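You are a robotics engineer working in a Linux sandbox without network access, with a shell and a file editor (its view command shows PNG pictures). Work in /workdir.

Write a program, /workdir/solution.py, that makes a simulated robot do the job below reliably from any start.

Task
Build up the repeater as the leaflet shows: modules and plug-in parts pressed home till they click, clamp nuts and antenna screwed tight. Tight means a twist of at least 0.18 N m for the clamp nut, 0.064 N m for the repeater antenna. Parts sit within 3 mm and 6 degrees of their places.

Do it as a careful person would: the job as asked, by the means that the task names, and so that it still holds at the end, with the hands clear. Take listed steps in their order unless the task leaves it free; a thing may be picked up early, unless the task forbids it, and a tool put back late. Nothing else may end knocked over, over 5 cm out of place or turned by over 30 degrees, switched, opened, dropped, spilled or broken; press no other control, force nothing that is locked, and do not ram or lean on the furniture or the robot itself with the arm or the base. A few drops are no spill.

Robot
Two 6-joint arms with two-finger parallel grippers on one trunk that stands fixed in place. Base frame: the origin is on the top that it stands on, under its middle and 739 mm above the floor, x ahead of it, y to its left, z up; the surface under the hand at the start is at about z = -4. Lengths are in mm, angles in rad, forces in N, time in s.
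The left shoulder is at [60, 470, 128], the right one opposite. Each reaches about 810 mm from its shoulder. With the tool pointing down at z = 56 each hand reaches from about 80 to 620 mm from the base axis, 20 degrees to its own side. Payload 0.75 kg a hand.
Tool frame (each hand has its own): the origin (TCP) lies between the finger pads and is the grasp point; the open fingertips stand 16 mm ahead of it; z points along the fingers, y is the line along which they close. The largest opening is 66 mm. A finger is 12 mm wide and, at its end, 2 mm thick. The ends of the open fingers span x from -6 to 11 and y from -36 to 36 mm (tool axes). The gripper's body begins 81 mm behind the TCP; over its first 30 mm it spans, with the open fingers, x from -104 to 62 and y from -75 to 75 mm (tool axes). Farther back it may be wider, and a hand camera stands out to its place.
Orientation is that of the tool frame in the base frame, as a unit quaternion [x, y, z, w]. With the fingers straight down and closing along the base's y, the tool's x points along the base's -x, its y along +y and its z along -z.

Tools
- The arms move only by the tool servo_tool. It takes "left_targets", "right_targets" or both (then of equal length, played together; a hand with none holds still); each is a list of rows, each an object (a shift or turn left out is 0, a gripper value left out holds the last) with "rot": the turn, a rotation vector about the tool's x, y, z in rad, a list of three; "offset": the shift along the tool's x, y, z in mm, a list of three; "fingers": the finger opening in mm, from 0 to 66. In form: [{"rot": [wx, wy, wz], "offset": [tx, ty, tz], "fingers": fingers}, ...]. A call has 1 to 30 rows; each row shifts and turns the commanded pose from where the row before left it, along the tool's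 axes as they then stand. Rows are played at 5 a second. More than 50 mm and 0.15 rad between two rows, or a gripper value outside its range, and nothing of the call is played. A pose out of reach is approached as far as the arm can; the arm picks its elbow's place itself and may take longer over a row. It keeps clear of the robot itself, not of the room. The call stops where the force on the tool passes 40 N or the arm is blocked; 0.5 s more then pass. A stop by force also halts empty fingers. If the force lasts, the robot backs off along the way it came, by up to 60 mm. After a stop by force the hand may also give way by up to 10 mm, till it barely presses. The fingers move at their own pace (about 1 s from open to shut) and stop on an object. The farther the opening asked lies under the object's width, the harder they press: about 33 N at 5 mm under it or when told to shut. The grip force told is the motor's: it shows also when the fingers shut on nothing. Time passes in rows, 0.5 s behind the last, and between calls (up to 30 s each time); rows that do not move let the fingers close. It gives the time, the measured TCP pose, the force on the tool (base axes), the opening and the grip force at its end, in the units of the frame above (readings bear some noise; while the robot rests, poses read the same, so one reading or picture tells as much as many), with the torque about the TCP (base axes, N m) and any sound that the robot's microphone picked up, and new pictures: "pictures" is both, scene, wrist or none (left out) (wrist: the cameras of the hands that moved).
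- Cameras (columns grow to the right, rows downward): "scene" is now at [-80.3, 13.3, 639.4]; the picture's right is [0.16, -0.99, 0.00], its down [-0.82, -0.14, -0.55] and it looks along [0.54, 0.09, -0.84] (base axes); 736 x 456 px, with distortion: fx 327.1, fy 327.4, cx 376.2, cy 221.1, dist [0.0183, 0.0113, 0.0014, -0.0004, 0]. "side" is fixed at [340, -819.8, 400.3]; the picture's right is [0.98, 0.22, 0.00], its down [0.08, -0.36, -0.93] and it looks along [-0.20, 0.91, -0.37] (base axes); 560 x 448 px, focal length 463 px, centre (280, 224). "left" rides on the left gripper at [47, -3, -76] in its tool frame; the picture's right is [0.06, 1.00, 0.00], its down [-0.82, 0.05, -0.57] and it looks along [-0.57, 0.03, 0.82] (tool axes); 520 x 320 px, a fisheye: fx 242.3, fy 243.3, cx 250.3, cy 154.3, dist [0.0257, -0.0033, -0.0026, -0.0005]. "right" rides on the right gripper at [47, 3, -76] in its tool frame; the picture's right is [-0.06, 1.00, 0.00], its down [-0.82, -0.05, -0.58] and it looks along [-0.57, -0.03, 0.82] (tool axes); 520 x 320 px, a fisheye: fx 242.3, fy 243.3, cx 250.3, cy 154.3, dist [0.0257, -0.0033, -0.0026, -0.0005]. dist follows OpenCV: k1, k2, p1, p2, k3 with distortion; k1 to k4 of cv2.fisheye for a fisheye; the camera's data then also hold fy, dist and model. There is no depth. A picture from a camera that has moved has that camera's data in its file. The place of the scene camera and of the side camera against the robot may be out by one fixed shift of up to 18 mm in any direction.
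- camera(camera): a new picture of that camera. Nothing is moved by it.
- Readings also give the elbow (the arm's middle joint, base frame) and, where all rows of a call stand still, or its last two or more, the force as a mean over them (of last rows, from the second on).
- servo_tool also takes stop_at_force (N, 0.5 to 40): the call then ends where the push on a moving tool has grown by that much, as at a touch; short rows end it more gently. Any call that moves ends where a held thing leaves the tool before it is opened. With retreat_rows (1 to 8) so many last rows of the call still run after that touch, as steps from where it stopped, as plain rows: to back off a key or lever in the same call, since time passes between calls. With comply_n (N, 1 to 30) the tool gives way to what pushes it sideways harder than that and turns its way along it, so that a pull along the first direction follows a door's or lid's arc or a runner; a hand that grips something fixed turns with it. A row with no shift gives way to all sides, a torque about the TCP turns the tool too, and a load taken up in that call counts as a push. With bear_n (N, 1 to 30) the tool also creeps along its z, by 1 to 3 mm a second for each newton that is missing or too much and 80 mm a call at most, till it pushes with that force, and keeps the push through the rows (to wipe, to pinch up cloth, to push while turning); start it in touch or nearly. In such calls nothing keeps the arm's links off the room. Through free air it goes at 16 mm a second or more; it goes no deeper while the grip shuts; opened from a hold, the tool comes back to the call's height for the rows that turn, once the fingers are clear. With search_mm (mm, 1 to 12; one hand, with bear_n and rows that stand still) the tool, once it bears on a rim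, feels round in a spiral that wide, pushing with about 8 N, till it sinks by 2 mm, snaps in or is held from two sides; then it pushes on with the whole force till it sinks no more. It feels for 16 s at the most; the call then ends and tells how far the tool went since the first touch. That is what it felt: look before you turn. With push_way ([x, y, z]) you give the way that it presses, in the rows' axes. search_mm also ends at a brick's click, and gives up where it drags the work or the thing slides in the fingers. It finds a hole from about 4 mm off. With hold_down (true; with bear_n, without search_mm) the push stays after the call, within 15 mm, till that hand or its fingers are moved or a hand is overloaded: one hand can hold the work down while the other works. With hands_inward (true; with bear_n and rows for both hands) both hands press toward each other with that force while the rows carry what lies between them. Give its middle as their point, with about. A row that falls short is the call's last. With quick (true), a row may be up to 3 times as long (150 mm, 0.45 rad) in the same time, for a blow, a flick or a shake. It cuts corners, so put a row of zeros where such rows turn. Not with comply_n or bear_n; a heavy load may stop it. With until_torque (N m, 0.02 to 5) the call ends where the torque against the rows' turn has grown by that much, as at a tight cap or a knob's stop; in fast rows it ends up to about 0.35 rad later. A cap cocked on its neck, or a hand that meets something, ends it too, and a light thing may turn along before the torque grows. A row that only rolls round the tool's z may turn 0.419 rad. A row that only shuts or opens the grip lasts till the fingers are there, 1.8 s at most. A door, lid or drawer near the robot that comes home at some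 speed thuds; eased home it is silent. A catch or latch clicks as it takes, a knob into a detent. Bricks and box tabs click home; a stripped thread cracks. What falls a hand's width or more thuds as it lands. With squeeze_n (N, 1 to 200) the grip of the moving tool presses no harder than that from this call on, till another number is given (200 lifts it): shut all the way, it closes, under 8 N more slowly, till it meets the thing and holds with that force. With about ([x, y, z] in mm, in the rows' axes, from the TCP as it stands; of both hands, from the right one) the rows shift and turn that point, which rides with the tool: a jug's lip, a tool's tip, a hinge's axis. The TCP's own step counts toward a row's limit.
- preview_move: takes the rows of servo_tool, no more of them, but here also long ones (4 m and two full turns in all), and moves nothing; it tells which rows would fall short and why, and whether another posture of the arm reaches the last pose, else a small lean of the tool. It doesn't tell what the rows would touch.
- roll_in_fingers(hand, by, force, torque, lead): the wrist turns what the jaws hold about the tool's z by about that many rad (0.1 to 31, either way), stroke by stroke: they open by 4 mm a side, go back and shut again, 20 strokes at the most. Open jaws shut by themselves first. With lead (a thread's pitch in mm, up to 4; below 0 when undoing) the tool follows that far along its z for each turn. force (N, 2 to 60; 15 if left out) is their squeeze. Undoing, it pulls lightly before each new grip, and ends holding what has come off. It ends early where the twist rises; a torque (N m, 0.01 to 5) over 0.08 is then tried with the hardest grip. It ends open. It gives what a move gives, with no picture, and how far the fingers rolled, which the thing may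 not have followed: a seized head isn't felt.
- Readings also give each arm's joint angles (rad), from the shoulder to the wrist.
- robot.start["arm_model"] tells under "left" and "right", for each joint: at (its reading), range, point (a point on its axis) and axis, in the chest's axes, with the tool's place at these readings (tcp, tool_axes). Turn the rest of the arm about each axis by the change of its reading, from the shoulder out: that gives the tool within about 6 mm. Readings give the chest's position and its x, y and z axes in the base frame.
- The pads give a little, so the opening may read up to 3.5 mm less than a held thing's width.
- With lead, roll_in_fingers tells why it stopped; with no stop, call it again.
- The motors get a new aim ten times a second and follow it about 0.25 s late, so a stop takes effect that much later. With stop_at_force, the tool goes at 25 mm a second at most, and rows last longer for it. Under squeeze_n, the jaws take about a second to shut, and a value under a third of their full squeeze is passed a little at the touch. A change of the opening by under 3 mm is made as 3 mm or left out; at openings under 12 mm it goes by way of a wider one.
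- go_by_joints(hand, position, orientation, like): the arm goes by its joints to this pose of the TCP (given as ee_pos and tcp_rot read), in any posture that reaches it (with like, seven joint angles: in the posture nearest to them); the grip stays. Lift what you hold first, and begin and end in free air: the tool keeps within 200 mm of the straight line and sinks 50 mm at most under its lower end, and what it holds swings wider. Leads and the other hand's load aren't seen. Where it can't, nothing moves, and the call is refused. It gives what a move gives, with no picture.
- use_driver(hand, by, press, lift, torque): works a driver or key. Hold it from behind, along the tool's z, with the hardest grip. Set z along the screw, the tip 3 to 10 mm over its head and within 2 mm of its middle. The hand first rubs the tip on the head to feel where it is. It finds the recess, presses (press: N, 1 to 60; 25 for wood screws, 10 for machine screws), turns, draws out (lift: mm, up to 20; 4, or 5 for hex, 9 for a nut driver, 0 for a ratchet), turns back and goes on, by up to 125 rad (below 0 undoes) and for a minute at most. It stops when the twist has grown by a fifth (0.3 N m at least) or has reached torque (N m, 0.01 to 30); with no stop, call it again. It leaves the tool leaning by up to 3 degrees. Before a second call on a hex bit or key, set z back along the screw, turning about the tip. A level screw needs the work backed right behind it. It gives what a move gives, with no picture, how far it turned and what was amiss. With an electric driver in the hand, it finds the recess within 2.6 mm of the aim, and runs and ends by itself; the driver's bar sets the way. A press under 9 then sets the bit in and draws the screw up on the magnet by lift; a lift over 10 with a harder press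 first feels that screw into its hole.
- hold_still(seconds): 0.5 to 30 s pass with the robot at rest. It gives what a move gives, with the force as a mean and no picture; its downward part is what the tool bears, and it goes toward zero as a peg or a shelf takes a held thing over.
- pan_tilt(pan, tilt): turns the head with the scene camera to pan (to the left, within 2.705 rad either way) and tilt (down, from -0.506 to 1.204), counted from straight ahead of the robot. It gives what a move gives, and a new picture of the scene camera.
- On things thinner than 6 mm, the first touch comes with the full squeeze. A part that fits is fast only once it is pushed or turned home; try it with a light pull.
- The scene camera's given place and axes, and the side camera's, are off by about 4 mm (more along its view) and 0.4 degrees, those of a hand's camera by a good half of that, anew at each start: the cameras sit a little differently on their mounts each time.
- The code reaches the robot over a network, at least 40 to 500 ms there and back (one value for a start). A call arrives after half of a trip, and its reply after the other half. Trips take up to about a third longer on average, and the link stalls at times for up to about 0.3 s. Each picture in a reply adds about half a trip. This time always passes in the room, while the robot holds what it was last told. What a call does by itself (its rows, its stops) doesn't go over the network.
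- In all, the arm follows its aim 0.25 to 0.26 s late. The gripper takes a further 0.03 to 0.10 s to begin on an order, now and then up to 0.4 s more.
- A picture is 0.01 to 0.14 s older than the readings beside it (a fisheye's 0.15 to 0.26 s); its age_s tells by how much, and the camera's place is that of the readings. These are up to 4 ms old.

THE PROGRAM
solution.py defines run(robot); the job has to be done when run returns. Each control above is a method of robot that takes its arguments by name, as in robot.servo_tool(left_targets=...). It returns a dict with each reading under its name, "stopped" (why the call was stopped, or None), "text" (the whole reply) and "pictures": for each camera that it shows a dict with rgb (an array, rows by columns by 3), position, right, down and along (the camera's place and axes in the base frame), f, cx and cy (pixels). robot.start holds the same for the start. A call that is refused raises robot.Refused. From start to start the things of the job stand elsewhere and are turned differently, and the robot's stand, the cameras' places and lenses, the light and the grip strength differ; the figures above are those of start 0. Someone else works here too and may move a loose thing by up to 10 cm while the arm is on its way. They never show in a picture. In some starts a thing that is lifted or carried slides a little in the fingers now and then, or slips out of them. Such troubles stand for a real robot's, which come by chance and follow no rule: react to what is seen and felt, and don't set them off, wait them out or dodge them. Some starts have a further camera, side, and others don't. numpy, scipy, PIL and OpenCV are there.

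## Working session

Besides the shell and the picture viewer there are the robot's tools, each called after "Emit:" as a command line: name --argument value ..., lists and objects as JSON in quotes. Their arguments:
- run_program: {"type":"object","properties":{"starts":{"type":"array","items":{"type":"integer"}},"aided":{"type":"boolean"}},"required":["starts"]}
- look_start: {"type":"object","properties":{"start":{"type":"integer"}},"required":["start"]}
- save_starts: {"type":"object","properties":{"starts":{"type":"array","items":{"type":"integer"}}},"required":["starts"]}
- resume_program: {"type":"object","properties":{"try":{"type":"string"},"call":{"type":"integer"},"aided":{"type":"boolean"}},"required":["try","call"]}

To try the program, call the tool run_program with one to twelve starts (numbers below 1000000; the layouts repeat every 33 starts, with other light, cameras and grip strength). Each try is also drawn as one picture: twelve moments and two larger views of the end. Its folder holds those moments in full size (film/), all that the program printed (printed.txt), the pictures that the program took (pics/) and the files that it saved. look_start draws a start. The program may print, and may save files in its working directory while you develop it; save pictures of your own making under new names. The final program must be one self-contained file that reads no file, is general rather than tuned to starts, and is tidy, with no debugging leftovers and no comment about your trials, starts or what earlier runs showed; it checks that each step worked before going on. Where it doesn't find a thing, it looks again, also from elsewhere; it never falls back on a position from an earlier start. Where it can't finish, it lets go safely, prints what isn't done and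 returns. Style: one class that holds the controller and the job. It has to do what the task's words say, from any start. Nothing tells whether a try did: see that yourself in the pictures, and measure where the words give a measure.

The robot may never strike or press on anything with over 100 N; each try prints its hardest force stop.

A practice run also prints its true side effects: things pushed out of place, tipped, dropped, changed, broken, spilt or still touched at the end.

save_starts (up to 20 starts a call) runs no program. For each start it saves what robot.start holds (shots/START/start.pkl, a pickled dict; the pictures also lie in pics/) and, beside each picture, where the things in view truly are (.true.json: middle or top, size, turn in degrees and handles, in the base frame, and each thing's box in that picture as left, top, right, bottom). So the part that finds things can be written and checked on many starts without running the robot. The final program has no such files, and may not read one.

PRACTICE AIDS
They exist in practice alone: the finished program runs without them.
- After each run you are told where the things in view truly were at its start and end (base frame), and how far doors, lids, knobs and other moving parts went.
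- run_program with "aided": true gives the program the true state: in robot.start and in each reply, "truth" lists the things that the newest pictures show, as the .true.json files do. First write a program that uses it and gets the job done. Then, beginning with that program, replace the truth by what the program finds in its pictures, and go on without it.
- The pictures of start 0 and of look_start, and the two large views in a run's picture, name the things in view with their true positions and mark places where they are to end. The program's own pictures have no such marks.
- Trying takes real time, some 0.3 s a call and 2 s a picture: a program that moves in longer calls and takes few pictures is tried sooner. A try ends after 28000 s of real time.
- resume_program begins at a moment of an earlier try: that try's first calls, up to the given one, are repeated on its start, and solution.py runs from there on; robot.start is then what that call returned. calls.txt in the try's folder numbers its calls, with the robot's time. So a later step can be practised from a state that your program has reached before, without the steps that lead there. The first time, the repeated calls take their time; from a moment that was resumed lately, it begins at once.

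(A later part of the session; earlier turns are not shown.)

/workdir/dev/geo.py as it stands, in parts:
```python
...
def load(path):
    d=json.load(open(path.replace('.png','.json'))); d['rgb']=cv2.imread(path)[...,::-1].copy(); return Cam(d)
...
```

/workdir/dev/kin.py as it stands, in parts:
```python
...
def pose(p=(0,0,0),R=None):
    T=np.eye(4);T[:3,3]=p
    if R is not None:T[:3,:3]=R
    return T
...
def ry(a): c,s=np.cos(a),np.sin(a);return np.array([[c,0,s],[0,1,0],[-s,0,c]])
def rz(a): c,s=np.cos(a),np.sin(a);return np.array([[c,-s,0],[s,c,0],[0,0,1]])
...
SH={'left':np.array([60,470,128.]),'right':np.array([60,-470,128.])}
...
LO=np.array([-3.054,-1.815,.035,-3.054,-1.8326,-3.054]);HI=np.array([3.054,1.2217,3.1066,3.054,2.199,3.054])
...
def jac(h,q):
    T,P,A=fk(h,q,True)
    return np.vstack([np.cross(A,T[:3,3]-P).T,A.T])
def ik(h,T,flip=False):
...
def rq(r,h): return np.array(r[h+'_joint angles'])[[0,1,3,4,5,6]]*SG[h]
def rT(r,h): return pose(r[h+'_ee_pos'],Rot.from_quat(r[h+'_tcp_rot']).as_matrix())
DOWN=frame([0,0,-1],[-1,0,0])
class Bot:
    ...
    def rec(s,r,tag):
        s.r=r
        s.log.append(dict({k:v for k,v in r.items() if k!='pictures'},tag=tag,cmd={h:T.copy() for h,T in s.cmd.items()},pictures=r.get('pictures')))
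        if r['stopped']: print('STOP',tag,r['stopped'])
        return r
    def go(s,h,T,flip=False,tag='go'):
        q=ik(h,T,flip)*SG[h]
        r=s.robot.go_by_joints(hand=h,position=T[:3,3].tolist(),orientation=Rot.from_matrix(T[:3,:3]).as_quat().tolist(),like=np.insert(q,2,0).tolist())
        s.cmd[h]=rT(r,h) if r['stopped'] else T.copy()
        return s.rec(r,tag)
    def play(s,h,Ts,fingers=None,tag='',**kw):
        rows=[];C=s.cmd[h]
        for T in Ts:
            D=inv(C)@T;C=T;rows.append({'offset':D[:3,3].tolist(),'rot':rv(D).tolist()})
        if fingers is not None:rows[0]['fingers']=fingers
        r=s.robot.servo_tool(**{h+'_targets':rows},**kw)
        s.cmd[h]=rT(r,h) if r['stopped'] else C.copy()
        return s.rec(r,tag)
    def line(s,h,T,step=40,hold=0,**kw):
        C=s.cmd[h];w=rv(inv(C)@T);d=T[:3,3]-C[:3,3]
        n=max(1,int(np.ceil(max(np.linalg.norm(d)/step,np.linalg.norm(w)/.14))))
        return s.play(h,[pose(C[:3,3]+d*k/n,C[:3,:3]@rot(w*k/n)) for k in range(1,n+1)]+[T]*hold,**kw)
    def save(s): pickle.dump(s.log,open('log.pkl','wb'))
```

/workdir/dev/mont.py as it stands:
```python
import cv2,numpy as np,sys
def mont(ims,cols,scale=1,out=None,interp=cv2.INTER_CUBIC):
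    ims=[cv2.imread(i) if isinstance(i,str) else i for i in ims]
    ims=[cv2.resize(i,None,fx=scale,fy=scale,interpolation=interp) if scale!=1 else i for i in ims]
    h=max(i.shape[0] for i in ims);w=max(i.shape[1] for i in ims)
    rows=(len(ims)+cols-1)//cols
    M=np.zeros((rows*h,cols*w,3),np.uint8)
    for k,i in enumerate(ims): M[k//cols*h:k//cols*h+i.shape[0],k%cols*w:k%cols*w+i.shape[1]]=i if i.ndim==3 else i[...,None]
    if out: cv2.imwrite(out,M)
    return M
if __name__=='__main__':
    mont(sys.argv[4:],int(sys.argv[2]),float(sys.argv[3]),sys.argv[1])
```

Emit:
run_program --starts '[0,1,2,3]' --aided true

```text
start 0: the program ran to its end; ended at 139 s after 128 calls; force stops 0; side effects: none; picture: runs/004_start0/film.png
truly, at the start (base frame, mm): clamp bar middle [161.0, 145.0, 13.0], turned -85.0 degrees; power module middle [397.0, 431.0, 12.0], turned -105.0 degrees; receiver module middle [53.0, 224.0, 12.0], turned -87.0 degrees; control module middle [349.0, 658.0, 12.0], turned -66.0 degrees; transmitter module middle [250.0, 441.0, 12.0], turned 163.0 degrees; orange link plug middle [68.0, -215.0, 2.0], turned -21.0 degrees; white link plug middle [44.0, 114.0, 2.0], turned 87.0 degrees; black link plug middle [518.0, -197.0, 2.0], turned -178.0 degrees; purple channel crystal middle [196.0, -341.0, 1.0], turned 0.0 degrees; teal channel crystal middle [156.0, -282.0, 1.0], turned 41.0 degrees; pink channel crystal middle [445.0, -99.0, 1.0], turned 82.0 degrees; brown channel crystal middle [174.0, -83.0, 1.0], turned 15.0 degrees; blade fuse middle [404.0, 89.0, 0.0], turned 170.0 degrees; blade fuse middle [280.0, -305.0, 0.0], turned -114.0 degrees; plan key middle [222.0, -251.0, 27.0], turned -89.0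 degrees; squelch knob middle [161.0, -22.0, 5.0], turned -41.0 degrees
truly, at the end (base frame, mm): clamp bar middle [161.0, 145.0, 13.0], turned -85.0 degrees; power module middle [397.0, 431.0, 12.0], turned -105.0 degrees; receiver module middle [53.0, 224.0, 12.0], turned -87.0 degrees; control module middle [349.0, 658.0, 12.0], turned -66.0 degrees; transmitter module middle [250.0, 441.0, 12.0], turned 163.0 degrees; orange link plug middle [68.0, -215.0, 2.0], turned -21.0 degrees; white link plug middle [44.0, 114.0, 2.0], turned 87.0 degrees; black link plug middle [518.0, -197.0, 2.0], turned -178.0 degrees; purple channel crystal middle [196.0, -341.0, 1.0], turned 0.0 degrees; teal channel crystal middle [156.0, -282.0, 1.0], turned 41.0 degrees; pink channel crystal middle [445.0, -99.0, 1.0], turned 82.0 degrees; brown channel crystal middle [174.0, -83.0, 1.0], turned 15.0 degrees; blade fuse middle [404.0, 89.0, 0.0], turned 170.0 degrees; blade fuse middle [280.0, -305.0, 0.0], turned -114.0 degrees; plan key middle [222.0, -251.0, 27.0], turned -89.0 degrees; squelch knob middle [161.0, -22.0, 5.0], turned -41.0 degrees
/workdir/runs/004_start0 1799016212.7123952 2 True
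77.30280756950378 1799016290.0152056

start 1: the program ran to its end; ended at 103 s after 128 calls; force stops 0; side effects: none; picture: runs/004_start1/film.png
truly, at the start (base frame, mm): clamp bar middle [186.0, 216.0, 8.0], turned -72.0 degrees; power module middle [382.0, 532.0, 7.0], turned -4.0 degrees; receiver module middle [100.0, 240.0, 7.0], turned -174.0 degrees; control module middle [142.0, 660.0, 7.0], turned 168.0 degrees; transmitter module middle [209.0, 478.0, 7.0], turned -170.0 degrees; orange link plug middle [95.0, -58.0, -3.0], turned 165.0 degrees; white link plug middle [366.0, -244.0, -3.0], turned -155.0 degrees; black link plug middle [429.0, -244.0, -3.0], turned -148.0 degrees; purple channel crystal middle [199.0, 34.0, -4.0], turned 49.0 degrees; teal channel crystal middle [531.0, -47.0, -4.0], turned -37.0 degrees; pink channel crystal middle [449.0, 66.0, -4.0], turned 61.0 degrees; brown channel crystal middle [47.0, 93.0, -4.0], turned -49.0 degrees; blade fuse middle [478.0, -64.0, -5.0], turned 118.0 degrees; blade fuse middle [202.0, -55.0, -5.0], turned -26.0 degrees; plan key middle [284.0, -192.0, 22.0], turned -85.0 degrees; squelch knob middle [528.0, -105.0, 0.0], turned -96.0 degrees
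truly, at the end (base frame, mm): clamp bar middle [186.0, 216.0, 8.0], turned -72.0 degrees; power module middle [382.0, 532.0, 7.0], turned -4.0 degrees; receiver module middle [100.0, 240.0, 7.0], turned -174.0 degrees; control module middle [142.0, 660.0, 7.0], turned 168.0 degrees; transmitter module middle [209.0, 478.0, 7.0], turned -170.0 degrees; orange link plug middle [95.0, -58.0, -3.0], turned 165.0 degrees; white link plug middle [366.0, -244.0, -3.0], turned -155.0 degrees; black link plug middle [429.0, -244.0, -3.0], turned -148.0 degrees; purple channel crystal middle [199.0, 34.0, -4.0], turned 49.0 degrees; teal channel crystal middle [531.0, -47.0, -4.0], turned -37.0 degrees; pink channel crystal middle [449.0, 66.0, -4.0], turned 61.0 degrees; brown channel crystal middle [47.0, 93.0, -4.0], turned -49.0 degrees; blade fuse middle [478.0, -64.0, -5.0], turned 118.0 degrees; blade fuse middle [202.0, -55.0, -5.0], turned -26.0 degrees; plan key middle [284.0, -192.0, 22.0], turned -85.0 degrees; squelch knob middle [528.0, -105.0, 0.0], turned -96.0 degrees
/workdir/runs/004_start1 1799016213.5271165 2 True
57.25693082809448 1799016270.784049

start 2: the program ran to its end; ended at 144 s after 128 calls; force stops 0; side effects: none; picture: runs/004_start2/film.png
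truly, at the start (base frame, mm): clamp bar middle [138.0, 65.0, 14.0], turned -69.0 degrees; power module middle [460.0, 347.0, 13.0], turned 83.0 degrees; receiver module middle [277.0, 296.0, 13.0], turned 93.0 degrees; control module middle [430.0, 463.0, 13.0], turned -112.0 degrees; transmitter module middle [90.0, 288.0, 13.0], turned -71.0 degrees; orange link plug middle [58.0, -295.0, 3.0], turned -95.0 degrees; white link plug middle [564.0, -263.0, 3.0], turned -170.0 degrees; black link plug middle [299.0, -399.0, 3.0], turned 11.0 degrees; purple channel crystal middle [392.0, -54.0, 3.0], turned -9.0 degrees; teal channel crystal middle [110.0, -98.0, 3.0], turned -150.0 degrees; pink channel crystal middle [471.0, -353.0, 3.0], turned 29.0 degrees; brown channel crystal middle [26.0, -169.0, 3.0], turned -37.0 degrees; blade fuse middle [112.0, -249.0, 2.0], turned -135.0 degrees; blade fuse middle [454.0, -263.0, 2.0], turned -178.0 degrees; plan key middle [222.0, -339.0, 28.0], turned -89.0 degrees; squelch knob middle [478.0, -198.0, 6.0], turned -59.0 degrees
truly, at the end (base frame, mm): clamp bar middle [138.0, 65.0, 14.0], turned -69.0 degrees; power module middle [460.0, 347.0, 13.0], turned 83.0 degrees; receiver module middle [277.0, 296.0, 13.0], turned 93.0 degrees; control module middle [430.0, 463.0, 13.0], turned -112.0 degrees; transmitter module middle [90.0, 288.0, 13.0], turned -71.0 degrees; orange link plug middle [58.0, -295.0, 3.0], turned -95.0 degrees; white link plug middle [564.0, -263.0, 3.0], turned -170.0 degrees; black link plug middle [299.0, -399.0, 3.0], turned 11.0 degrees; purple channel crystal middle [392.0, -54.0, 3.0], turned -9.0 degrees; teal channel crystal middle [110.0, -98.0, 3.0], turned -150.0 degrees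; pink channel crystal middle [471.0, -353.0, 3.0], turned 29.0 degrees; brown channel crystal middle [26.0, -169.0, 3.0], turned -37.0 degrees; blade fuse middle [112.0, -249.0, 2.0], turned -135.0 degrees; blade fuse middle [454.0, -263.0, 2.0], turned -178.0 degrees; plan key middle [222.0, -339.0, 28.0], turned -89.0 degrees; squelch knob middle [478.0, -198.0, 6.0], turned -59.0 degrees
/workdir/runs/004_start2 1799016213.6538284 2 True
78.48558855056763 1799016292.1394186

start 3: the program ran to its end; ended at 103 s after 128 calls; force stops 0; side effects: none; picture: runs/004_start3/film.png
truly, at the start (base frame, mm): clamp bar middle [198.0, 48.0, 8.0], turned -99.0 degrees; power module middle [450.0, 425.0, 7.0], turned 76.0 degrees; receiver module middle [242.0, 276.0, 7.0], turned -147.0 degrees; control module middle [264.0, 432.0, 7.0], turned -109.0 degrees; transmitter module middle [425.0, 286.0, 7.0], turned -59.0 degrees; orange link plug middle [321.0, -224.0, 14.0], turned -87.0 degrees; white link plug middle [185.0, -259.0, -3.0], turned 29.0 degrees; black link plug middle [192.0, -139.0, -3.0], turned -176.0 degrees; purple channel crystal middle [631.0, -196.0, -3.0], turned -91.0 degrees; teal channel crystal middle [251.0, -247.0, -3.0], turned 151.0 degrees; pink channel crystal middle [283.0, -388.0, -3.0], turned 138.0 degrees; brown channel crystal middle [550.0, -189.0, -3.0], turned 159.0 degrees; blade fuse middle [252.0, -317.0, -4.0], turned 91.0 degrees; blade fuse middle [500.0, -52.0, -4.0], turned 175.0 degrees; plan key middle [328.0, -343.0, 22.0], turned -87.0 degrees; squelch knob middle [463.0, -384.0, 0.0], turned -60.0 degrees
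truly, at the end (base frame, mm): clamp bar middle [198.0, 48.0, 8.0], turned -99.0 degrees; power module middle [450.0, 425.0, 7.0], turned 76.0 degrees; receiver module middle [242.0, 276.0, 7.0], turned -147.0 degrees; control module middle [264.0, 432.0, 7.0], turned -109.0 degrees; transmitter module middle [425.0, 286.0, 7.0], turned -59.0 degrees; orange link plug middle [321.0, -224.0, 14.0], turned -87.0 degrees; white link plug middle [185.0, -259.0, -3.0], turned 29.0 degrees; black link plug middle [192.0, -139.0, -3.0], turned -176.0 degrees; purple channel crystal middle [631.0, -196.0, -3.0], turned -91.0 degrees; teal channel crystal middle [251.0, -247.0, -3.0], turned 151.0 degrees; pink channel crystal middle [283.0, -388.0, -3.0], turned 138.0 degrees; brown channel crystal middle [550.0, -189.0, -3.0], turned 159.0 degrees; blade fuse middle [252.0, -317.0, -4.0], turned 91.0 degrees; blade fuse middle [500.0, -52.0, -4.0], turned 175.0 degrees; plan key middle [328.0, -343.0, 22.0], turned -87.0 degrees; squelch knob middle [463.0, -384.0, 0.0], turned -60.0 degrees
/workdir/runs/004_start3 1799016212.5006795 2 True
57.540547609329224 1799016270.0412288
```

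```bash
cd /workdir && cat > dev/plot.py <<'EOF'
import numpy as np,cv2
COL=[(200,0,0),(0,140,0),(0,0,220),(0,150,200),(160,0,160),(160,160,0),(0,0,0),(120,120,120)]
def plot(series,title='',w=460,h=300,line=True):
    im=np.full((h,w,3),255,np.uint8)
    X=np.concatenate([np.asarray(s[0],float) for s in series]);Y=np.concatenate([np.asarray(s[1],float) for s in series])
    x0,x1,y0,y1=X.min(),X.max()+1e-9,Y.min(),Y.max()+1e-9
    f=lambda x,y:np.stack([45+(np.asarray(x)-x0)/(x1-x0)*(w-55),h-20-(np.asarray(y)-y0)/(y1-y0)*(h-40)],-1).astype(np.int32)
    def ticks(a,b):
        st=10**np.floor(np.log10((b-a)/3));st*= 5 if (b-a)/st>20 else 2 if (b-a)/st>8 else 1
        return np.arange(np.ceil(a/st),np.floor(b/st)+1)*st
    for t in ticks(x0,x1):
        p=f(t,y0);cv2.line(im,tuple(p),tuple(f(t,y1)),(225,225,225));cv2.putText(im,f'{t:g}',(p[0]-8,h-5),0,.35,(0,0,0))
    for t in ticks(y0,y1):
        p=f(x0,t);cv2.line(im,tuple(p),tuple(f(x1,t)),(225,225,225));cv2.putText(im,f'{t:g}',(2,p[1]+4),0,.35,(0,0,0))
    for k,s in enumerate(series):
        P=f(s[0],s[1])
        if line: cv2.polylines(im,[P],False,COL[k%8],1,cv2.LINE_AA)
        for p in P: cv2.circle(im,tuple(p),2,COL[k%8],-1)
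    cv2.putText(im,title,(50,13),0,.45,(0,0,0));return im
EOF
python3 -c "
import sys;sys.path.insert(0,'dev')
from kin import *;from plot import *;from mont import *
np.set_printoptions(precision=4,suppress=True,linewidth=150)
ims=[]
L=[pickle.load(open(f'runs/004_start{s}/log.pkl','rb')) for s in range(4)]
h='left'
for j in range(6):
    ser=[]
    for log in L:
        q0=ik(h,log[1]['cmd'][h])
        E=[e for e in log if e['tag']==f'j{j}']
        c=np.array([ik(h,e['cmd'][h]) for e in E])-q0;m=np.array([rq(e,h) for e in E])-q0
        ser.append((c[:,j]*1e3,m[:,j]*1e3))
        tau=np.array([jac(h,rq(e,h)).T@np.r_[np.array(e[h+'_contact_force'])/1e3,e[h+'_wrist_torque']] for e in E])
        print(j,np.polyfit((m-c)[:,j],tau[:,j],1),end=' ')
    print()
    ims.append(plot(ser,f'j{j}'))
mont(ims,3,1,'v/a.png')
for e in L[0][20:45]: print(e['time_s'],e['left_ee_pos'],e['left_contact_force'],e['left_wrist_torque'],(rq(e,h)-ik(h,e['cmd'][h]))*1e3)
print(L[0][5].get('truth'))
" | cut -c1-200
```

```text
0 [26.3542 -0.8501] 0 [40.2506  0.0449] 0 [76.9711 -0.5946] 0 [58.9592 -0.4947] 
1 [85.9318 -1.1869] 1 [80.6246 -0.8784] 1 [87.3068 -1.191 ] 1 [82.8603 -1.0803] 
2 [289.7173  -1.7271] 2 [230.4094  -1.5631] 2 [209.2881  -0.9171] 2 [301.9974  -1.9199] 
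3 [27.8454  0.2097] 3 [17.2666  0.1624] 3 [16.0849  0.2991] 3 [23.6907  0.2393] 
4 [85.4048  0.2411] 4 [114.4179   0.2988] 4 [72.6909 -0.3753] 4 [112.3943   0.3517] 
5 [ 2.5183 -0.0151] 5 [ 3.3537 -0.0158] 5 [ 3.4135 -0.0345] 5 [ 2.2472 -0.0034] 
24.1 [272.3, 144.8, 189.8] [3.0, -8.4, 1.1] [0.16, 0.09, 0.14] [ 2.5109 21.0643  4.354  -6.0067  0.9399 -0.1091]
25.1 [272.2, 144.7, 189.8] [2.8, -8.2, 1.4] [0.21, 0.11, 0.09] [ 2.5109 21.0643  4.354  -6.0067  0.9399 -0.1091]
26.1 [278.2, 148.9, 190.1] [2.4, -9.1, 0.5] [0.16, 0.1, 0.11] [-3.4891 21.0643  4.354  -6.0067  0.9399 -0.1091]
27.2 [278.3, 148.9, 190.0] [0.3, -2.4, -0.1] [-0.09, 0.07, -0.02] [-3.4891 17.0643  4.354  -6.0067 -1.0601 -0.1091]
28.2 [278.3, 148.9, 190.0] [0.3, -3.6, 0.3] [0.05, 0.12, 0.06] [-3.4891 13.0643  4.354  -6.0067 -1.0601 -0.1091]
29.4 [278.3, 148.9, 190.1] [0.3, -1.5, 1.3] [-0.11, 0.11, -0.01] [-3.4891  9.0643  4.354  -6.0067 -1.0601 -0.1091]
30.4 [278.4, 148.9, 190.1] [-0.9, 1.3, 1.8] [0.01, 0.11, 0.03] [-2.4891  5.0643  4.354  -4.0067 -1.0601 -0.1091]
31.5 [278.7, 148.6, 190.1] [-0.6, -1.1, 4.4] [0.22, 0.14, 0.13] [-2.4891  1.0643  6.354  -3.0067 -3.0601 -2.1091]
32.5 [279.2, 149.0, 188.6] [-1.7, 1.0, 1.7] [0.0, -0.11, -0.02] [-0.4891  1.0643  6.354  -6.0067 -3.0601  0.8909]
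33.6 [279.1, 148.9, 188.0] [-0.5, 1.9, 2.4] [0.02, -0.03, -0.03] [-0.4891  2.0643  6.354  -6.0067 -3.0601  0.8909]
34.6 [279.3, 149.0, 188.1] [0.0, -2.9, 3.2] [-0.06, 0.07, -0.01] [-0.4891  6.0643  6.354  -4.0067 -3.0601  0.8909]
35.7 [279.3, 149.2, 188.1] [0.3, 1.0, -0.5] [-0.24, 0.01, -0.15] [-0.4891 10.0643  6.354  -4.0067 -1.0601  0.8909]
36.7 [279.3, 149.3, 188.1] [0.9, -4.7, 1.9] [0.04, 0.08, 0.06] [-0.4891 14.0643  6.354  -4.0067 -1.0601  0.8909]
37.8 [279.2, 149.4, 188.1] [1.4, -2.2, -2.5] [-0.27, 0.05, -0.12] [-0.4891 18.0643  6.354  -4.0067 -1.0601  0.8909]
38.9 [279.2, 149.4, 188.1] [1.9, -7.0, -0.1] [0.07, 0.08, -0.01] [-0.4891 22.0643  6.354  -4.0067 -1.0601  0.8909]
39.9 [279.4, 149.3, 188.4] [2.1, -4.3, -3.1] [-0.23, -0.09, -0.17] [-0.4891 26.0643  6.354  -4.0067  0.9399  0.8909]
41.0 [279.2, 149.8, 190.0] [2.0, -6.4, -0.6] [0.12, 0.01, 0.08] [-0.4891 25.0643  6.354  -4.0067  0.9399  0.8909]
42.0 [279.2, 149.7, 190.6] [2.0, -4.3, -2.5] [-0.15, -0.11, -0.08] [-0.4891 27.0643  6.354  -4.0067  0.9399  0.8909]
43.1 [279.2, 150.1, 192.4] [2.2, -6.5, -1.3] [0.07, 0.0, 0.02] [-0.4891 26.0643  6.354  -4.0067  0.9399  0.8909]
44.2 [279.0, 150.4, 194.5] [1.2, -6.3, -1.5] [0.11, -0.03, 0.08] [-0.4891 25.0643  6.354  -4.0067  0.9399  0.8909]
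45.2 [279.1, 150.5, 195.0] [1.3, -4.1, -2.7] [-0.17, -0.09, -0.12] [-0.4891 27.0643  6.354  -4.0067  0.9399  0.8909]
46.3 [279.0, 151.0, 197.8] [2.6, -6.7, -1.2] [0.0, -0.03, -0.03] [-0.4891 24.0643  6.354  -4.0067  0.9399  0.8909]
47.3 [279.0, 151.0, 197.8] [1.8, -6.5, -1.3] [0.03, -0.03, 0.03] [-0.4891 24.0643  6.354  -4.0067  0.9399  0.8909]
48.5 [278.5, 150.6, 196.3] [-1.6, 2.5, 2.1] [0.21, 0.0, 0.15] [-0.4891  4.0643  6.354  -8.0067  0.9399  0.8909]
49.6 [278.9, 151.2, 194.5] [1.1, -2.5, 3.7] [0.17, 0.1, 0.17] [-0.4891  5.0643  5.354  -4.0067 -1.0601 -2.1091]
[{'name': 'clamp bar', 'centre': [161.0, 145.0, 13.0], 'size': [256.0, 16.0, 10.0], 'yaw': -85.0, 'tilt': 0, 'foot_top_z': [8.0, 18.0]}, {'name': 'power module', 'centre': [397.0, 431.0, 12.0], 'size'
```

View /workdir/v/a.png

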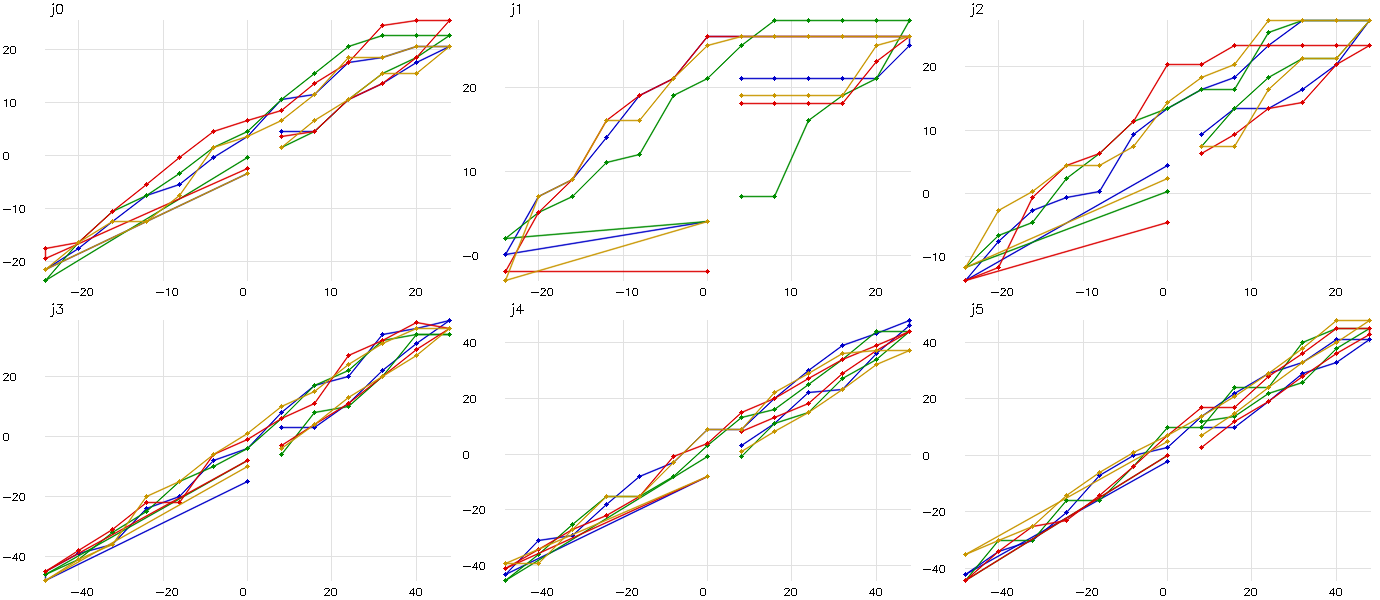

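```bash
cd /workdir && python3 -c "
import sys;sys.path.insert(0,'dev')
from kin import *
np.set_printoptions(precision=1,suppress=True,linewidth=170)
L=[pickle.load(open(f'runs/004_start{s}/log.pkl','rb')) for s in range(4)]
h='left'
for log in L[1:2]:
  q0=ik(h,log[1]['cmd'][h])
  for e in log[1:23]+log[86:108]:
    tau=jac(h,rq(e,h)).T@np.r_[np.array(e[h+'_contact_force'])/1e3,e[h+'_wrist_torque']]
    print(e['time_s'],e['tag'],(ik(h,e['cmd'][h])-q0).sum().round(3)*1e3,e['left_ee_pos'],(ik(h,rT(e,h))-q0)*1e3,(rq(e,h)-q0)*1e3,tau*10)
"
```

```text
3.1 go 0.0 [279.3, 151.1, 197.2] [ 0.9  4.4  1.6 -5.5  5.  -3.8] [ 1.5  4.1  2.4 -8.   3.9 -0.1] [  1.2 -11.3 -10.    2.6   1.3  -0.4]
3.9 j0 4.0 [279.7, 151.1, 197.2] [ 1.9  4.4  1.8 -5.   3.6 -1.4] [ 1.5  4.1  2.4 -4.   2.9 -0.1] [ -0.1 -10.1 -10.5   2.2   0.8  -0.5]
4.7 j0 8.0 [280.6, 151.4, 196.7] [ 4.2  3.1  5.8 -3.  -2.6 -0.3] [ 4.5  4.1  2.4 -6.   0.9  2.9] [ -1.3 -11.  -12.4   2.4  -0.6  -0.4]
5.5 j0 12.0 [282.2, 152.5, 196.1] [ 9.7  5.   4.8 -4.5 -1.3  1.6] [10.5  5.1  4.4 -6.  -1.1  2.9] [-1.2 -2.8 -5.8  2.3 -2.9  0.3]
6.3 j0 16.0 [283.7, 153.4, 196.1] [14.5  5.   4.9 -4.6 -2.2 -0.2] [15.5  5.1  4.4 -6.  -1.1  2.9] [ -2.8  -4.3 -10.    2.9  -3.5   0.4]
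7.0 j0 20.0 [284.9, 154.3, 196.2] [18.6  4.7  4.7 -5.3 -2.1  4.4] [18.5  5.1  4.4 -6.  -1.1  4.9] [-2.6 -2.1  1.8 -0.4  0.1  0.3]
7.8 j0 24.0 [285.8, 155.3, 196.1] [22.4  4.8  4.2 -7.3 -0.5  5.2] [22.5  5.1  4.4 -6.  -1.1  4.9] [-2.4 -5.3 -5.8  2.3 -1.3  0.7]
8.6 j0 24.0 [285.8, 155.3, 196.1] [22.4  4.8  4.2 -7.3 -0.5  5.2] [22.5  5.1  4.4 -6.  -1.1  4.9] [-1.  -4.4 -6.1  2.7 -2.   0.3]
9.4 j0 20.0 [285.7, 155.3, 196.1] [22.1  4.6  4.3 -7.3 -0.4  5. ] [22.5  5.1  4.4 -6.  -1.1  4.9] [-0.  -5.4 -2.4  1.7  0.2  0.3]
10.2 j0 16.0 [285.7, 155.7, 196.1] [22.3  4.1  4.9 -7.1  0.6  1.2] [22.5  5.1  4.4 -6.   0.9  2.9] [ 0.9 -3.4  4.9  0.1  2.9  0.6]
11.0 j0 12.0 [285.3, 155.1, 195.5] [20.4  6.4  4.4 -6.4  1.   2.9] [20.5  7.1  4.4 -8.   0.9  4.9] [ 6.2 -1.   6.7  1.4  5.1  0.3]
11.8 j0 8.0 [283.5, 154.4, 195.3] [15.   6.   5.5 -6.   2.2  1.6] [15.5  5.1  4.4 -8.   2.9  4.9] [-0.3 -1.5 -3.5  1.6 -0.1  0.1]
12.6 j0 4.0 [281.8, 152.9, 195.4] [ 9.7  5.7  5.5 -6.4  0.5  0.2] [10.5  5.1  6.4 -8.   0.9  0.9] [ 0.5 -1.1  2.2 -0.1  1.8  0.4]
13.3 j0 0.0 [280.5, 152.1, 195.6] [ 4.7  5.4  5.9 -4.2  1.1  1. ] [ 4.5  5.1  6.4 -6.   2.9  0.9] [ 4.3 -1.5  9.9 -2.4  5.5 -0.2]
14.1 j0 -4.0 [279.4, 151.0, 195.3] [ 1.   6.3  5.9 -4.2 -0.  -1.2] [ 1.5  7.1  6.4 -4.   0.9  0.9] [ 0.4 -2.  -8.5  3.3 -3.2  0.5]
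14.9 j0 -8.0 [277.8, 149.7, 195.3] [-4.2  7.1  4.9 -4.2  0.5 -4.1] [-3.5  7.1  6.4 -4.   0.9 -2.1] [ 4.9  1.2  9.2 -0.3  4.7  0.2]
15.7 j0 -12.0 [276.2, 149.4, 194.9] [-7.7  5.4  7.5 -6.1 -0.4  0.8] [-7.5  5.1  6.4 -6.   0.9  2.9] [ 1.1 -0.8 -1.9  1.6  1.   0.1]
16.5 j0 -16.0 [275.0, 148.3, 195.1] [-11.6   5.9   6.2  -6.3  -0.   -0.6] [-10.5   5.1   6.4  -6.    0.9  -0.1] [ 3.1 -1.3  3.3  0.3  3.7 -0.1]
17.3 j0 -20.0 [273.4, 147.8, 195.1] [-16.7   6.4   5.7  -5.8   3.6  -0.5] [-16.5   5.1   6.4  -8.    2.9   0.9] [ 8.2 -1.9 13.1  0.7  8.2  0.5]
18.3 j0 -24.0 [272.1, 146.7, 195.7] [-22.3   4.3   7.8  -1.5   0.7  -2.2] [-23.5   5.1   7.4  -3.    0.9  -2.1] [ 4.4 -6.5 -2.5  2.9  3.4 -0.2]
19.1 j0 -24.0 [271.9, 146.7, 195.5] [-23.3   5.4   7.1  -1.1   2.7  -2.8] [-23.5   5.1   7.4  -4.    0.9   0.9] [ 5.1 -5.3  4.8  1.3  7.4 -0. ]
19.8 j0 0.0 [278.7, 150.0, 195.0] [-1.7  7.4  5.9 -3.4 -1.8  3.3] [-0.5  7.1  6.4 -4.  -1.1  4.9] [ 1.4 -5.1  4.1  0.1  4.5  0.2]
70.8 j4 8.0 [279.7, 150.7, 194.7] [ 1.3  7.9  6.3 -3.1 -1.9 -2.4] [ 1.5  9.1  6.4 -3.  -1.1 -0.1] [ -1.8  -6.9 -16.5   3.2  -9.5  -0.1]
71.6 j4 16.0 [279.1, 152.8, 194.5] [ 0.7  8.3  5.7 -4.  10.3  1. ] [ 1.5  9.1  6.4 -6.  10.9  2.9] [-1.3 -3.4 -0.4 -1.2 -0.5 -0. ]
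72.5 j4 24.0 [279.3, 154.3, 193.6] [ 1.7  7.7  9.6 -2.7 12.  -3. ] [ 1.5  9.1  7.4 -3.  14.9 -2.1] [ -1.1  -1.4 -10.    3.1  -7.4  -0.1]
73.4 j4 32.0 [278.9, 156.7, 193.8] [ 0.6  7.6  9.2 -0.9 25.5 -4.6] [ 1.5  9.1  7.4 -3.  26.9 -4.1] [ 1.1 -0.2 -1.6  1.3 -2.4  0. ]
74.3 j4 40.0 [278.5, 157.9, 193.6] [-0.1  9.4  7.4 -1.5 35.1 -0.1] [ 1.5  9.1  7.4 -3.  33.9  0.9] [-1.2  2.6 -1.7  0.1 -4.4 -0.2]
75.1 j4 48.0 [277.8, 160.1, 193.4] [ 0.4  7.2  9.4 -4.4 43.1  3.7] [ 1.5  9.1  7.4 -6.  43.9  4.9] [3.6 0.6 6.  0.6 1.8 0. ]
75.9 j4 48.0 [277.8, 160.2, 193.3] [ 0.5  7.  10.  -4.3 42.7  3.6] [ 1.5  9.1  7.4 -6.  43.9  4.9] [-1.3  3.8  5.  -1.1 -1.2  0. ]
76.7 j4 40.0 [277.7, 160.2, 193.3] [ 0.2  6.9 10.1 -4.3 42.9  3.3] [ 1.5  9.1  7.4 -6.  43.9  4.9] [ 7.   2.6 18.6 -2.1 11.9  0.1]
77.5 j4 32.0 [277.9, 158.0, 193.2] [ 0.5  7.6  9.3 -5.8 32.7  3.1] [ 1.5  9.1  7.4 -6.  33.9  4.9] [-0.8  0.3  4.3 -2.2  4.4 -0.1]
78.2 j4 24.0 [278.1, 156.2, 193.2] [ 0.9  7.8  8.8 -7.2 24.   5.6] [ 1.5  9.1  7.4 -8.  24.9  4.9] [-2.3 -4.5 -5.4 -0.2  0.2 -0.4]
79.0 j4 16.0 [278.3, 154.4, 193.4] [ 0.4  8.1  8.3 -6.4 16.   4.5] [ 1.5  9.1  7.4 -8.  15.9  4.9] [ 0.3 -2.7 -5.1  0.6  0.3 -0.7]
79.8 j4 8.0 [278.3, 153.9, 193.4] [ 0.6  7.3  9.2 -7.  12.   3.7] [ 1.5  9.1  7.4 -8.  12.9  4.9] [ 3.4  1.5 11.9 -2.6  8.9 -0.4]
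80.6 j4 0.0 [278.5, 151.7, 193.5] [-0.4  9.2  7.2 -6.1  4.7  0.3] [ 1.5  9.1  7.4 -8.   2.9  2.9] [ 4.   0.6  8.6 -1.5  7.5 -0.6]
81.4 j4 -8.0 [278.8, 149.8, 193.7] [ 0.7  8.6  7.2 -7.9 -5.9  3.1] [  1.5   9.1   7.4 -10.   -8.1   2.9] [-3.5 -0.9 -2.2 -1.   0.8 -0.1]
82.2 j4 -16.0 [278.7, 148.2, 193.7] [  0.5   8.4   7.4  -9.1 -14.    2.9] [  1.5   9.1   7.4 -10.  -15.1   2.9] [ 0.2 -1.9  4.1 -1.9  5.4 -0.6]
83.0 j4 -24.0 [278.7, 148.0, 193.8] [ -0.6   8.8   7.4  -6.9 -13.9   1.1] [  1.5   9.1   7.4 -10.  -15.1   2.9] [ 9.7  6.  26.8 -4.6 16.2 -0.4]
83.8 j4 -32.0 [278.9, 145.9, 193.7] [ -0.1   9.3   7.2  -8.4 -24.5   0.9] [  1.5   9.1   7.4 -10.  -25.1   2.9] [ 5.2  3.9 13.5 -2.7  9.1 -0.2]
84.5 j4 -40.0 [279.0, 143.7, 193.9] [ -0.9   9.2   7.6  -7.2 -35.3   0.5] [  1.5   9.1   7.4 -10.  -36.1   4.9] [ 0.8 -3.3  6.1 -2.5  7.3 -0.5]
85.3 j4 -48.0 [279.2, 142.2, 194.2] [  1.1   7.8   7.6 -11.4 -45.1   3.5] [  1.5   9.1   7.4 -11.  -45.1   4.9] [-4.3 -0.3  0.8 -2.3  1.6 -0.2]
86.1 j4 -48.0 [279.2, 142.1, 194.2] [  1.    8.1   7.2 -11.4 -45.    3.4] [  1.5   9.1   7.4 -11.  -45.1   4.9] [ 1.4  4.9  7.7 -2.6  4.5 -0.5]
86.9 j4 0.0 [279.3, 151.1, 193.9] [ 0.6  7.7  9.  -2.9 -2.2 -1.9] [ 1.5  9.1  7.4 -4.  -1.1 -0.1] [ 5.1 -0.7 10.4 -1.4  5.7  0.1]
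87.7 j5 8.0 [278.8, 151.2, 193.6] [ 0.9  8.1  8.2 -6.9 -0.6 10.7] [ 1.5  9.1  7.4 -8.  -1.1 11.9] [ 0.9  4.5 16.4 -3.2  6.3  0.2]
```

```bash
cd /workdir && cat >> dev/kin.py <<'EOF'
def att(yaw,pitch): return rz(np.radians(yaw))@ry(-np.radians(pitch))@DOWN
CAMP=np.array([47,0,-76.])
def view(target,R,dist,up=12):
    a=np.radians(35-up);d=np.array([-np.sin(a),0,np.cos(a)])
    return pose(np.array(target,float)-R@(CAMP+d*dist),R)
def feas(h,T,m=0.03):
    out=[]
    for f in (False,True):
        q=ik(h,T,f)
        if q is not None and (q>LO+m).all() and (q<HI-m).all(): out.append(f)
    return out
EOF
cat > solution.py <<'EOF'
import sys;sys.path.insert(0,'/workdir/dev')
from kin import *
def run(robot):
    b=Bot(robot)
    tr={t['name']:t for t in robot.start['truth']}
    def shot(h,T,tag):
        f=feas(h,T)
        if not f: print('no',tag);return
        try: b.go(h,T,f[0])
        except robot.Refused as e: print(tag,e);return
        b.play(h,[T],pictures='wrist',tag=tag)
    P={'left':pose([300,520,300],DOWN),'right':pose([300,-450,300],DOWN)}
    for h in P: b.go(h,P[h])
    b.rec(robot.camera(camera='scene'),'scene')
    k=np.array(tr['plan key']['centre']);z=k[2]-31
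    ch=k+[70,400,0];ch[2]=z+30
    h='left'
    for n in ('power module','control module','transmitter module','receiver module'):
        c=np.array(tr[n]['centre']);az=np.degrees(np.arctan2(*(c-SH[h])[1::-1]))
        shot(h,view(c,att(az,-10),230),n)
    shot(h,view(ch,att(180,-25),260),'ch')
    shot(h,view(ch+[0,70,0],att(180,-25),170),'ch')
    shot(h,view(ch+[0,-70,0],att(180,-25),170),'ch')
    shot(h,view(ch+[0,0,0],att(-90,0),220),'ch')
    shot(h,view(ch+[0,0,0],att(0,20),260),'ch')
    shot(h,view(ch+[0,70,0],att(0,35),200),'ch')
    shot(h,view(ch+[0,-70,0],att(0,35),200),'ch')
    b.go(h,pose([250,200,300],DOWN));b.go(h,P[h])
    h='right'
    shot(h,view(ch+[0,-70,0],att(90,20),220),'ch')
    shot(h,view(ch+[0,-100,0],att(60,35),190),'ch')
    shot(h,view(k+[70,100,-20],att(180,-25),250),'tray')
    shot(h,view(k+[130,10,10],att(0,35),200),'ant')
    shot(h,view(k,att(20,10),150),'key')
    for n in ('orange link plug','teal channel crystal','blade fuse','squelch knob','clamp bar'):
        c=np.array(tr[n]['centre']);az=np.degrees(np.arctan2(*(c-SH[h])[1::-1]))
        T=view(c,att(az,0),140);U=T.copy();U[2,3]+=130
        b.go(h,U);shot(h,T,n);b.go(h,U)
    b.save()
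EOF
```

```text
(no output)
```

Emit:
run_program --starts '[9,0]' --aided true

```text
start 9: the program crashed; ended at 75 s after 53 calls; force stops 0; side effects: none; picture: runs/005_start9/film.png
truly, at the start (base frame, mm): clamp bar middle [239.0, 106.0, 10.0], turned -94.0 degrees; power module middle [251.0, 333.0, 9.0], turned 61.0 degrees; receiver module middle [437.0, 247.0, 23.0], turned -98.0 degrees; control module middle [272.0, 496.0, 9.0], turned 28.0 degrees; transmitter module middle [474.0, 384.0, 9.0], turned 51.0 degrees; orange link plug middle [109.0, -328.0, -1.0], turned 127.0 degrees; white link plug middle [126.0, -117.0, -1.0], turned -65.0 degrees; black link plug middle [202.0, -104.0, -1.0], turned 68.0 degrees; purple channel crystal middle [213.0, -285.0, -2.0], turned 68.0 degrees; teal channel crystal middle [255.0, -409.0, -2.0], turned -47.0 degrees; pink channel crystal middle [539.0, -450.0, -2.0], turned -39.0 degrees; brown channel crystal middle [657.0, -238.0, -2.0], turned 51.0 degrees; blade fuse middle [573.0, -390.0, -3.0], turned -155.0 degrees; blade fuse middle [44.0, -97.0, -3.0], turned 174.0 degrees; plan key middle [281.0, -346.0, 24.0], turned -93.0 degrees; squelch knob middle [213.0, -236.0, 2.0], turned 55.0 degrees
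truly, at the end (base frame, mm): clamp bar middle [239.0, 106.0, 10.0], turned -94.0 degrees; power module middle [251.0, 333.0, 9.0], turned 61.0 degrees; receiver module middle [437.0, 247.0, 23.0], turned -98.0 degrees; control module middle [272.0, 496.0, 9.0], turned 28.0 degrees; transmitter module middle [474.0, 384.0, 9.0], turned 51.0 degrees; orange link plug middle [109.0, -328.0, -1.0], turned 127.0 degrees; white link plug middle [126.0, -117.0, -1.0], turned -65.0 degrees; black link plug middle [202.0, -104.0, -1.0], turned 68.0 degrees; purple channel crystal middle [213.0, -285.0, -2.0], turned 68.0 degrees; teal channel crystal middle [255.0, -409.0, -2.0], turned -47.0 degrees; pink channel crystal middle [539.0, -450.0, -2.0], turned -39.0 degrees; brown channel crystal middle [657.0, -238.0, -2.0], turned 51.0 degrees; blade fuse middle [573.0, -390.0, -3.0], turned -155.0 degrees; blade fuse middle [44.0, -97.0, -3.0], turned 174.0 degrees; plan key middle [281.0, -346.0, 24.0], turned -93.0 degrees; squelch knob middle [213.0, -236.0, 2.0], turned 55.0 degrees
Traceback (most recent call last):
  File "solution.py", line 38, in run
    b.go(h,U);shot(h,T,n);b.go(h,U)
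    ~~~~^^^^^
  File "/workdir/dev/kin.py", line 54, in go
    q=ik(h,T,flip)*SG[h]
      ~~~~~~~~~~~~^~~~~~
TypeError: unsupported operand type(s) for *: 'NoneType' and 'float'

start 0: the program crashed; ended at 86 s after 53 calls; force stops 0; side effects: none; picture: runs/005_start0/film.png
truly, at the start (base frame, mm): clamp bar middle [161.0, 145.0, 13.0], turned -85.0 degrees; power module middle [397.0, 431.0, 12.0], turned -105.0 degrees; receiver module middle [53.0, 224.0, 12.0], turned -87.0 degrees; control module middle [349.0, 658.0, 12.0], turned -66.0 degrees; transmitter module middle [250.0, 441.0, 12.0], turned 163.0 degrees; orange link plug middle [68.0, -215.0, 2.0], turned -21.0 degrees; white link plug middle [44.0, 114.0, 2.0], turned 87.0 degrees; black link plug middle [518.0, -197.0, 2.0], turned -178.0 degrees; purple channel crystal middle [196.0, -341.0, 1.0], turned 0.0 degrees; teal channel crystal middle [156.0, -282.0, 1.0], turned 41.0 degrees; pink channel crystal middle [445.0, -99.0, 1.0], turned 82.0 degrees; brown channel crystal middle [174.0, -83.0, 1.0], turned 15.0 degrees; blade fuse middle [404.0, 89.0, 0.0], turned 170.0 degrees; blade fuse middle [280.0, -305.0, 0.0], turned -114.0 degrees; plan key middle [222.0, -251.0, 27.0], turned -89.0 degrees; squelch knob middle [161.0, -22.0, 5.0], turned -41.0 degrees
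truly, at the end (base frame, mm): clamp bar middle [161.0, 145.0, 13.0], turned -85.0 degrees; power module middle [397.0, 431.0, 12.0], turned -105.0 degrees; receiver module middle [53.0, 224.0, 12.0], turned -87.0 degrees; control module middle [349.0, 658.0, 12.0], turned -66.0 degrees; transmitter module middle [250.0, 441.0, 12.0], turned 163.0 degrees; orange link plug middle [68.0, -215.0, 2.0], turned -21.0 degrees; white link plug middle [44.0, 114.0, 2.0], turned 87.0 degrees; black link plug middle [518.0, -197.0, 2.0], turned -178.0 degrees; purple channel crystal middle [196.0, -341.0, 1.0], turned 0.0 degrees; teal channel crystal middle [156.0, -282.0, 1.0], turned 41.0 degrees; pink channel crystal middle [445.0, -99.0, 1.0], turned 82.0 degrees; brown channel crystal middle [174.0, -83.0, 1.0], turned 15.0 degrees; blade fuse middle [404.0, 89.0, 0.0], turned 170.0 degrees; blade fuse middle [280.0, -305.0, 0.0], turned -114.0 degrees; plan key middle [222.0, -251.0, 27.0], turned -89.0 degrees; squelch knob middle [161.0, -22.0, 5.0], turned -41.0 degrees
Traceback (most recent call last):
  File "solution.py", line 38, in run
    b.go(h,U);shot(h,T,n);b.go(h,U)
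    ~~~~^^^^^
  File "/workdir/dev/kin.py", line 54, in go
    q=ik(h,T,flip)*SG[h]
      ~~~~~~~~~~~~^~~~~~
TypeError: unsupported operand type(s) for *: 'NoneType' and 'float'
```

```bash
cd /workdir/runs/005_start9/pics; ls *.png | tr '\n' ' '; F=($(ls *.png | grep -v -E '^000|scene')); python3 /workdir/dev/mont.py /workdir/v/a.png 2 1.6 ${F[@]:0:6};  python3 /workdir/dev/mont.py /workdir/v/b.png 2 1.6 ${F[@]:6:6}; python3 /workdir/dev/mont.py /workdir/v/c.png 2 1.6 ${F[@]:12:8}; cd ../../005_start0/pics; echo; ls *.png | tr '\n' ' '
```

```text
000_left.png 000_right.png 000_scene.png 000_side.png 003_scene.png 005_left.png 007_left.png 010_left.png 012_left.png 015_left.png 017_left.png 019_left.png 022_left.png 025_left.png 027_left.png 029_left.png 035_right.png 037_right.png 040_right.png 042_right.png 045_right.png 049_right.png 054_right.png 059_right.png 064_right.png 
000_left.png 000_right.png 000_scene.png 000_side.png 003_scene.png 005_left.png 007_left.png 010_left.png 013_left.png 015_left.png 018_left.png 020_left.png 023_left.png 025_left.png 028_left.png 030_left.png 035_right.png 038_right.png 041_right.png 043_right.png 046_right.png 050_right.png 055_right.png 060_right.png 065_right.png 
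```

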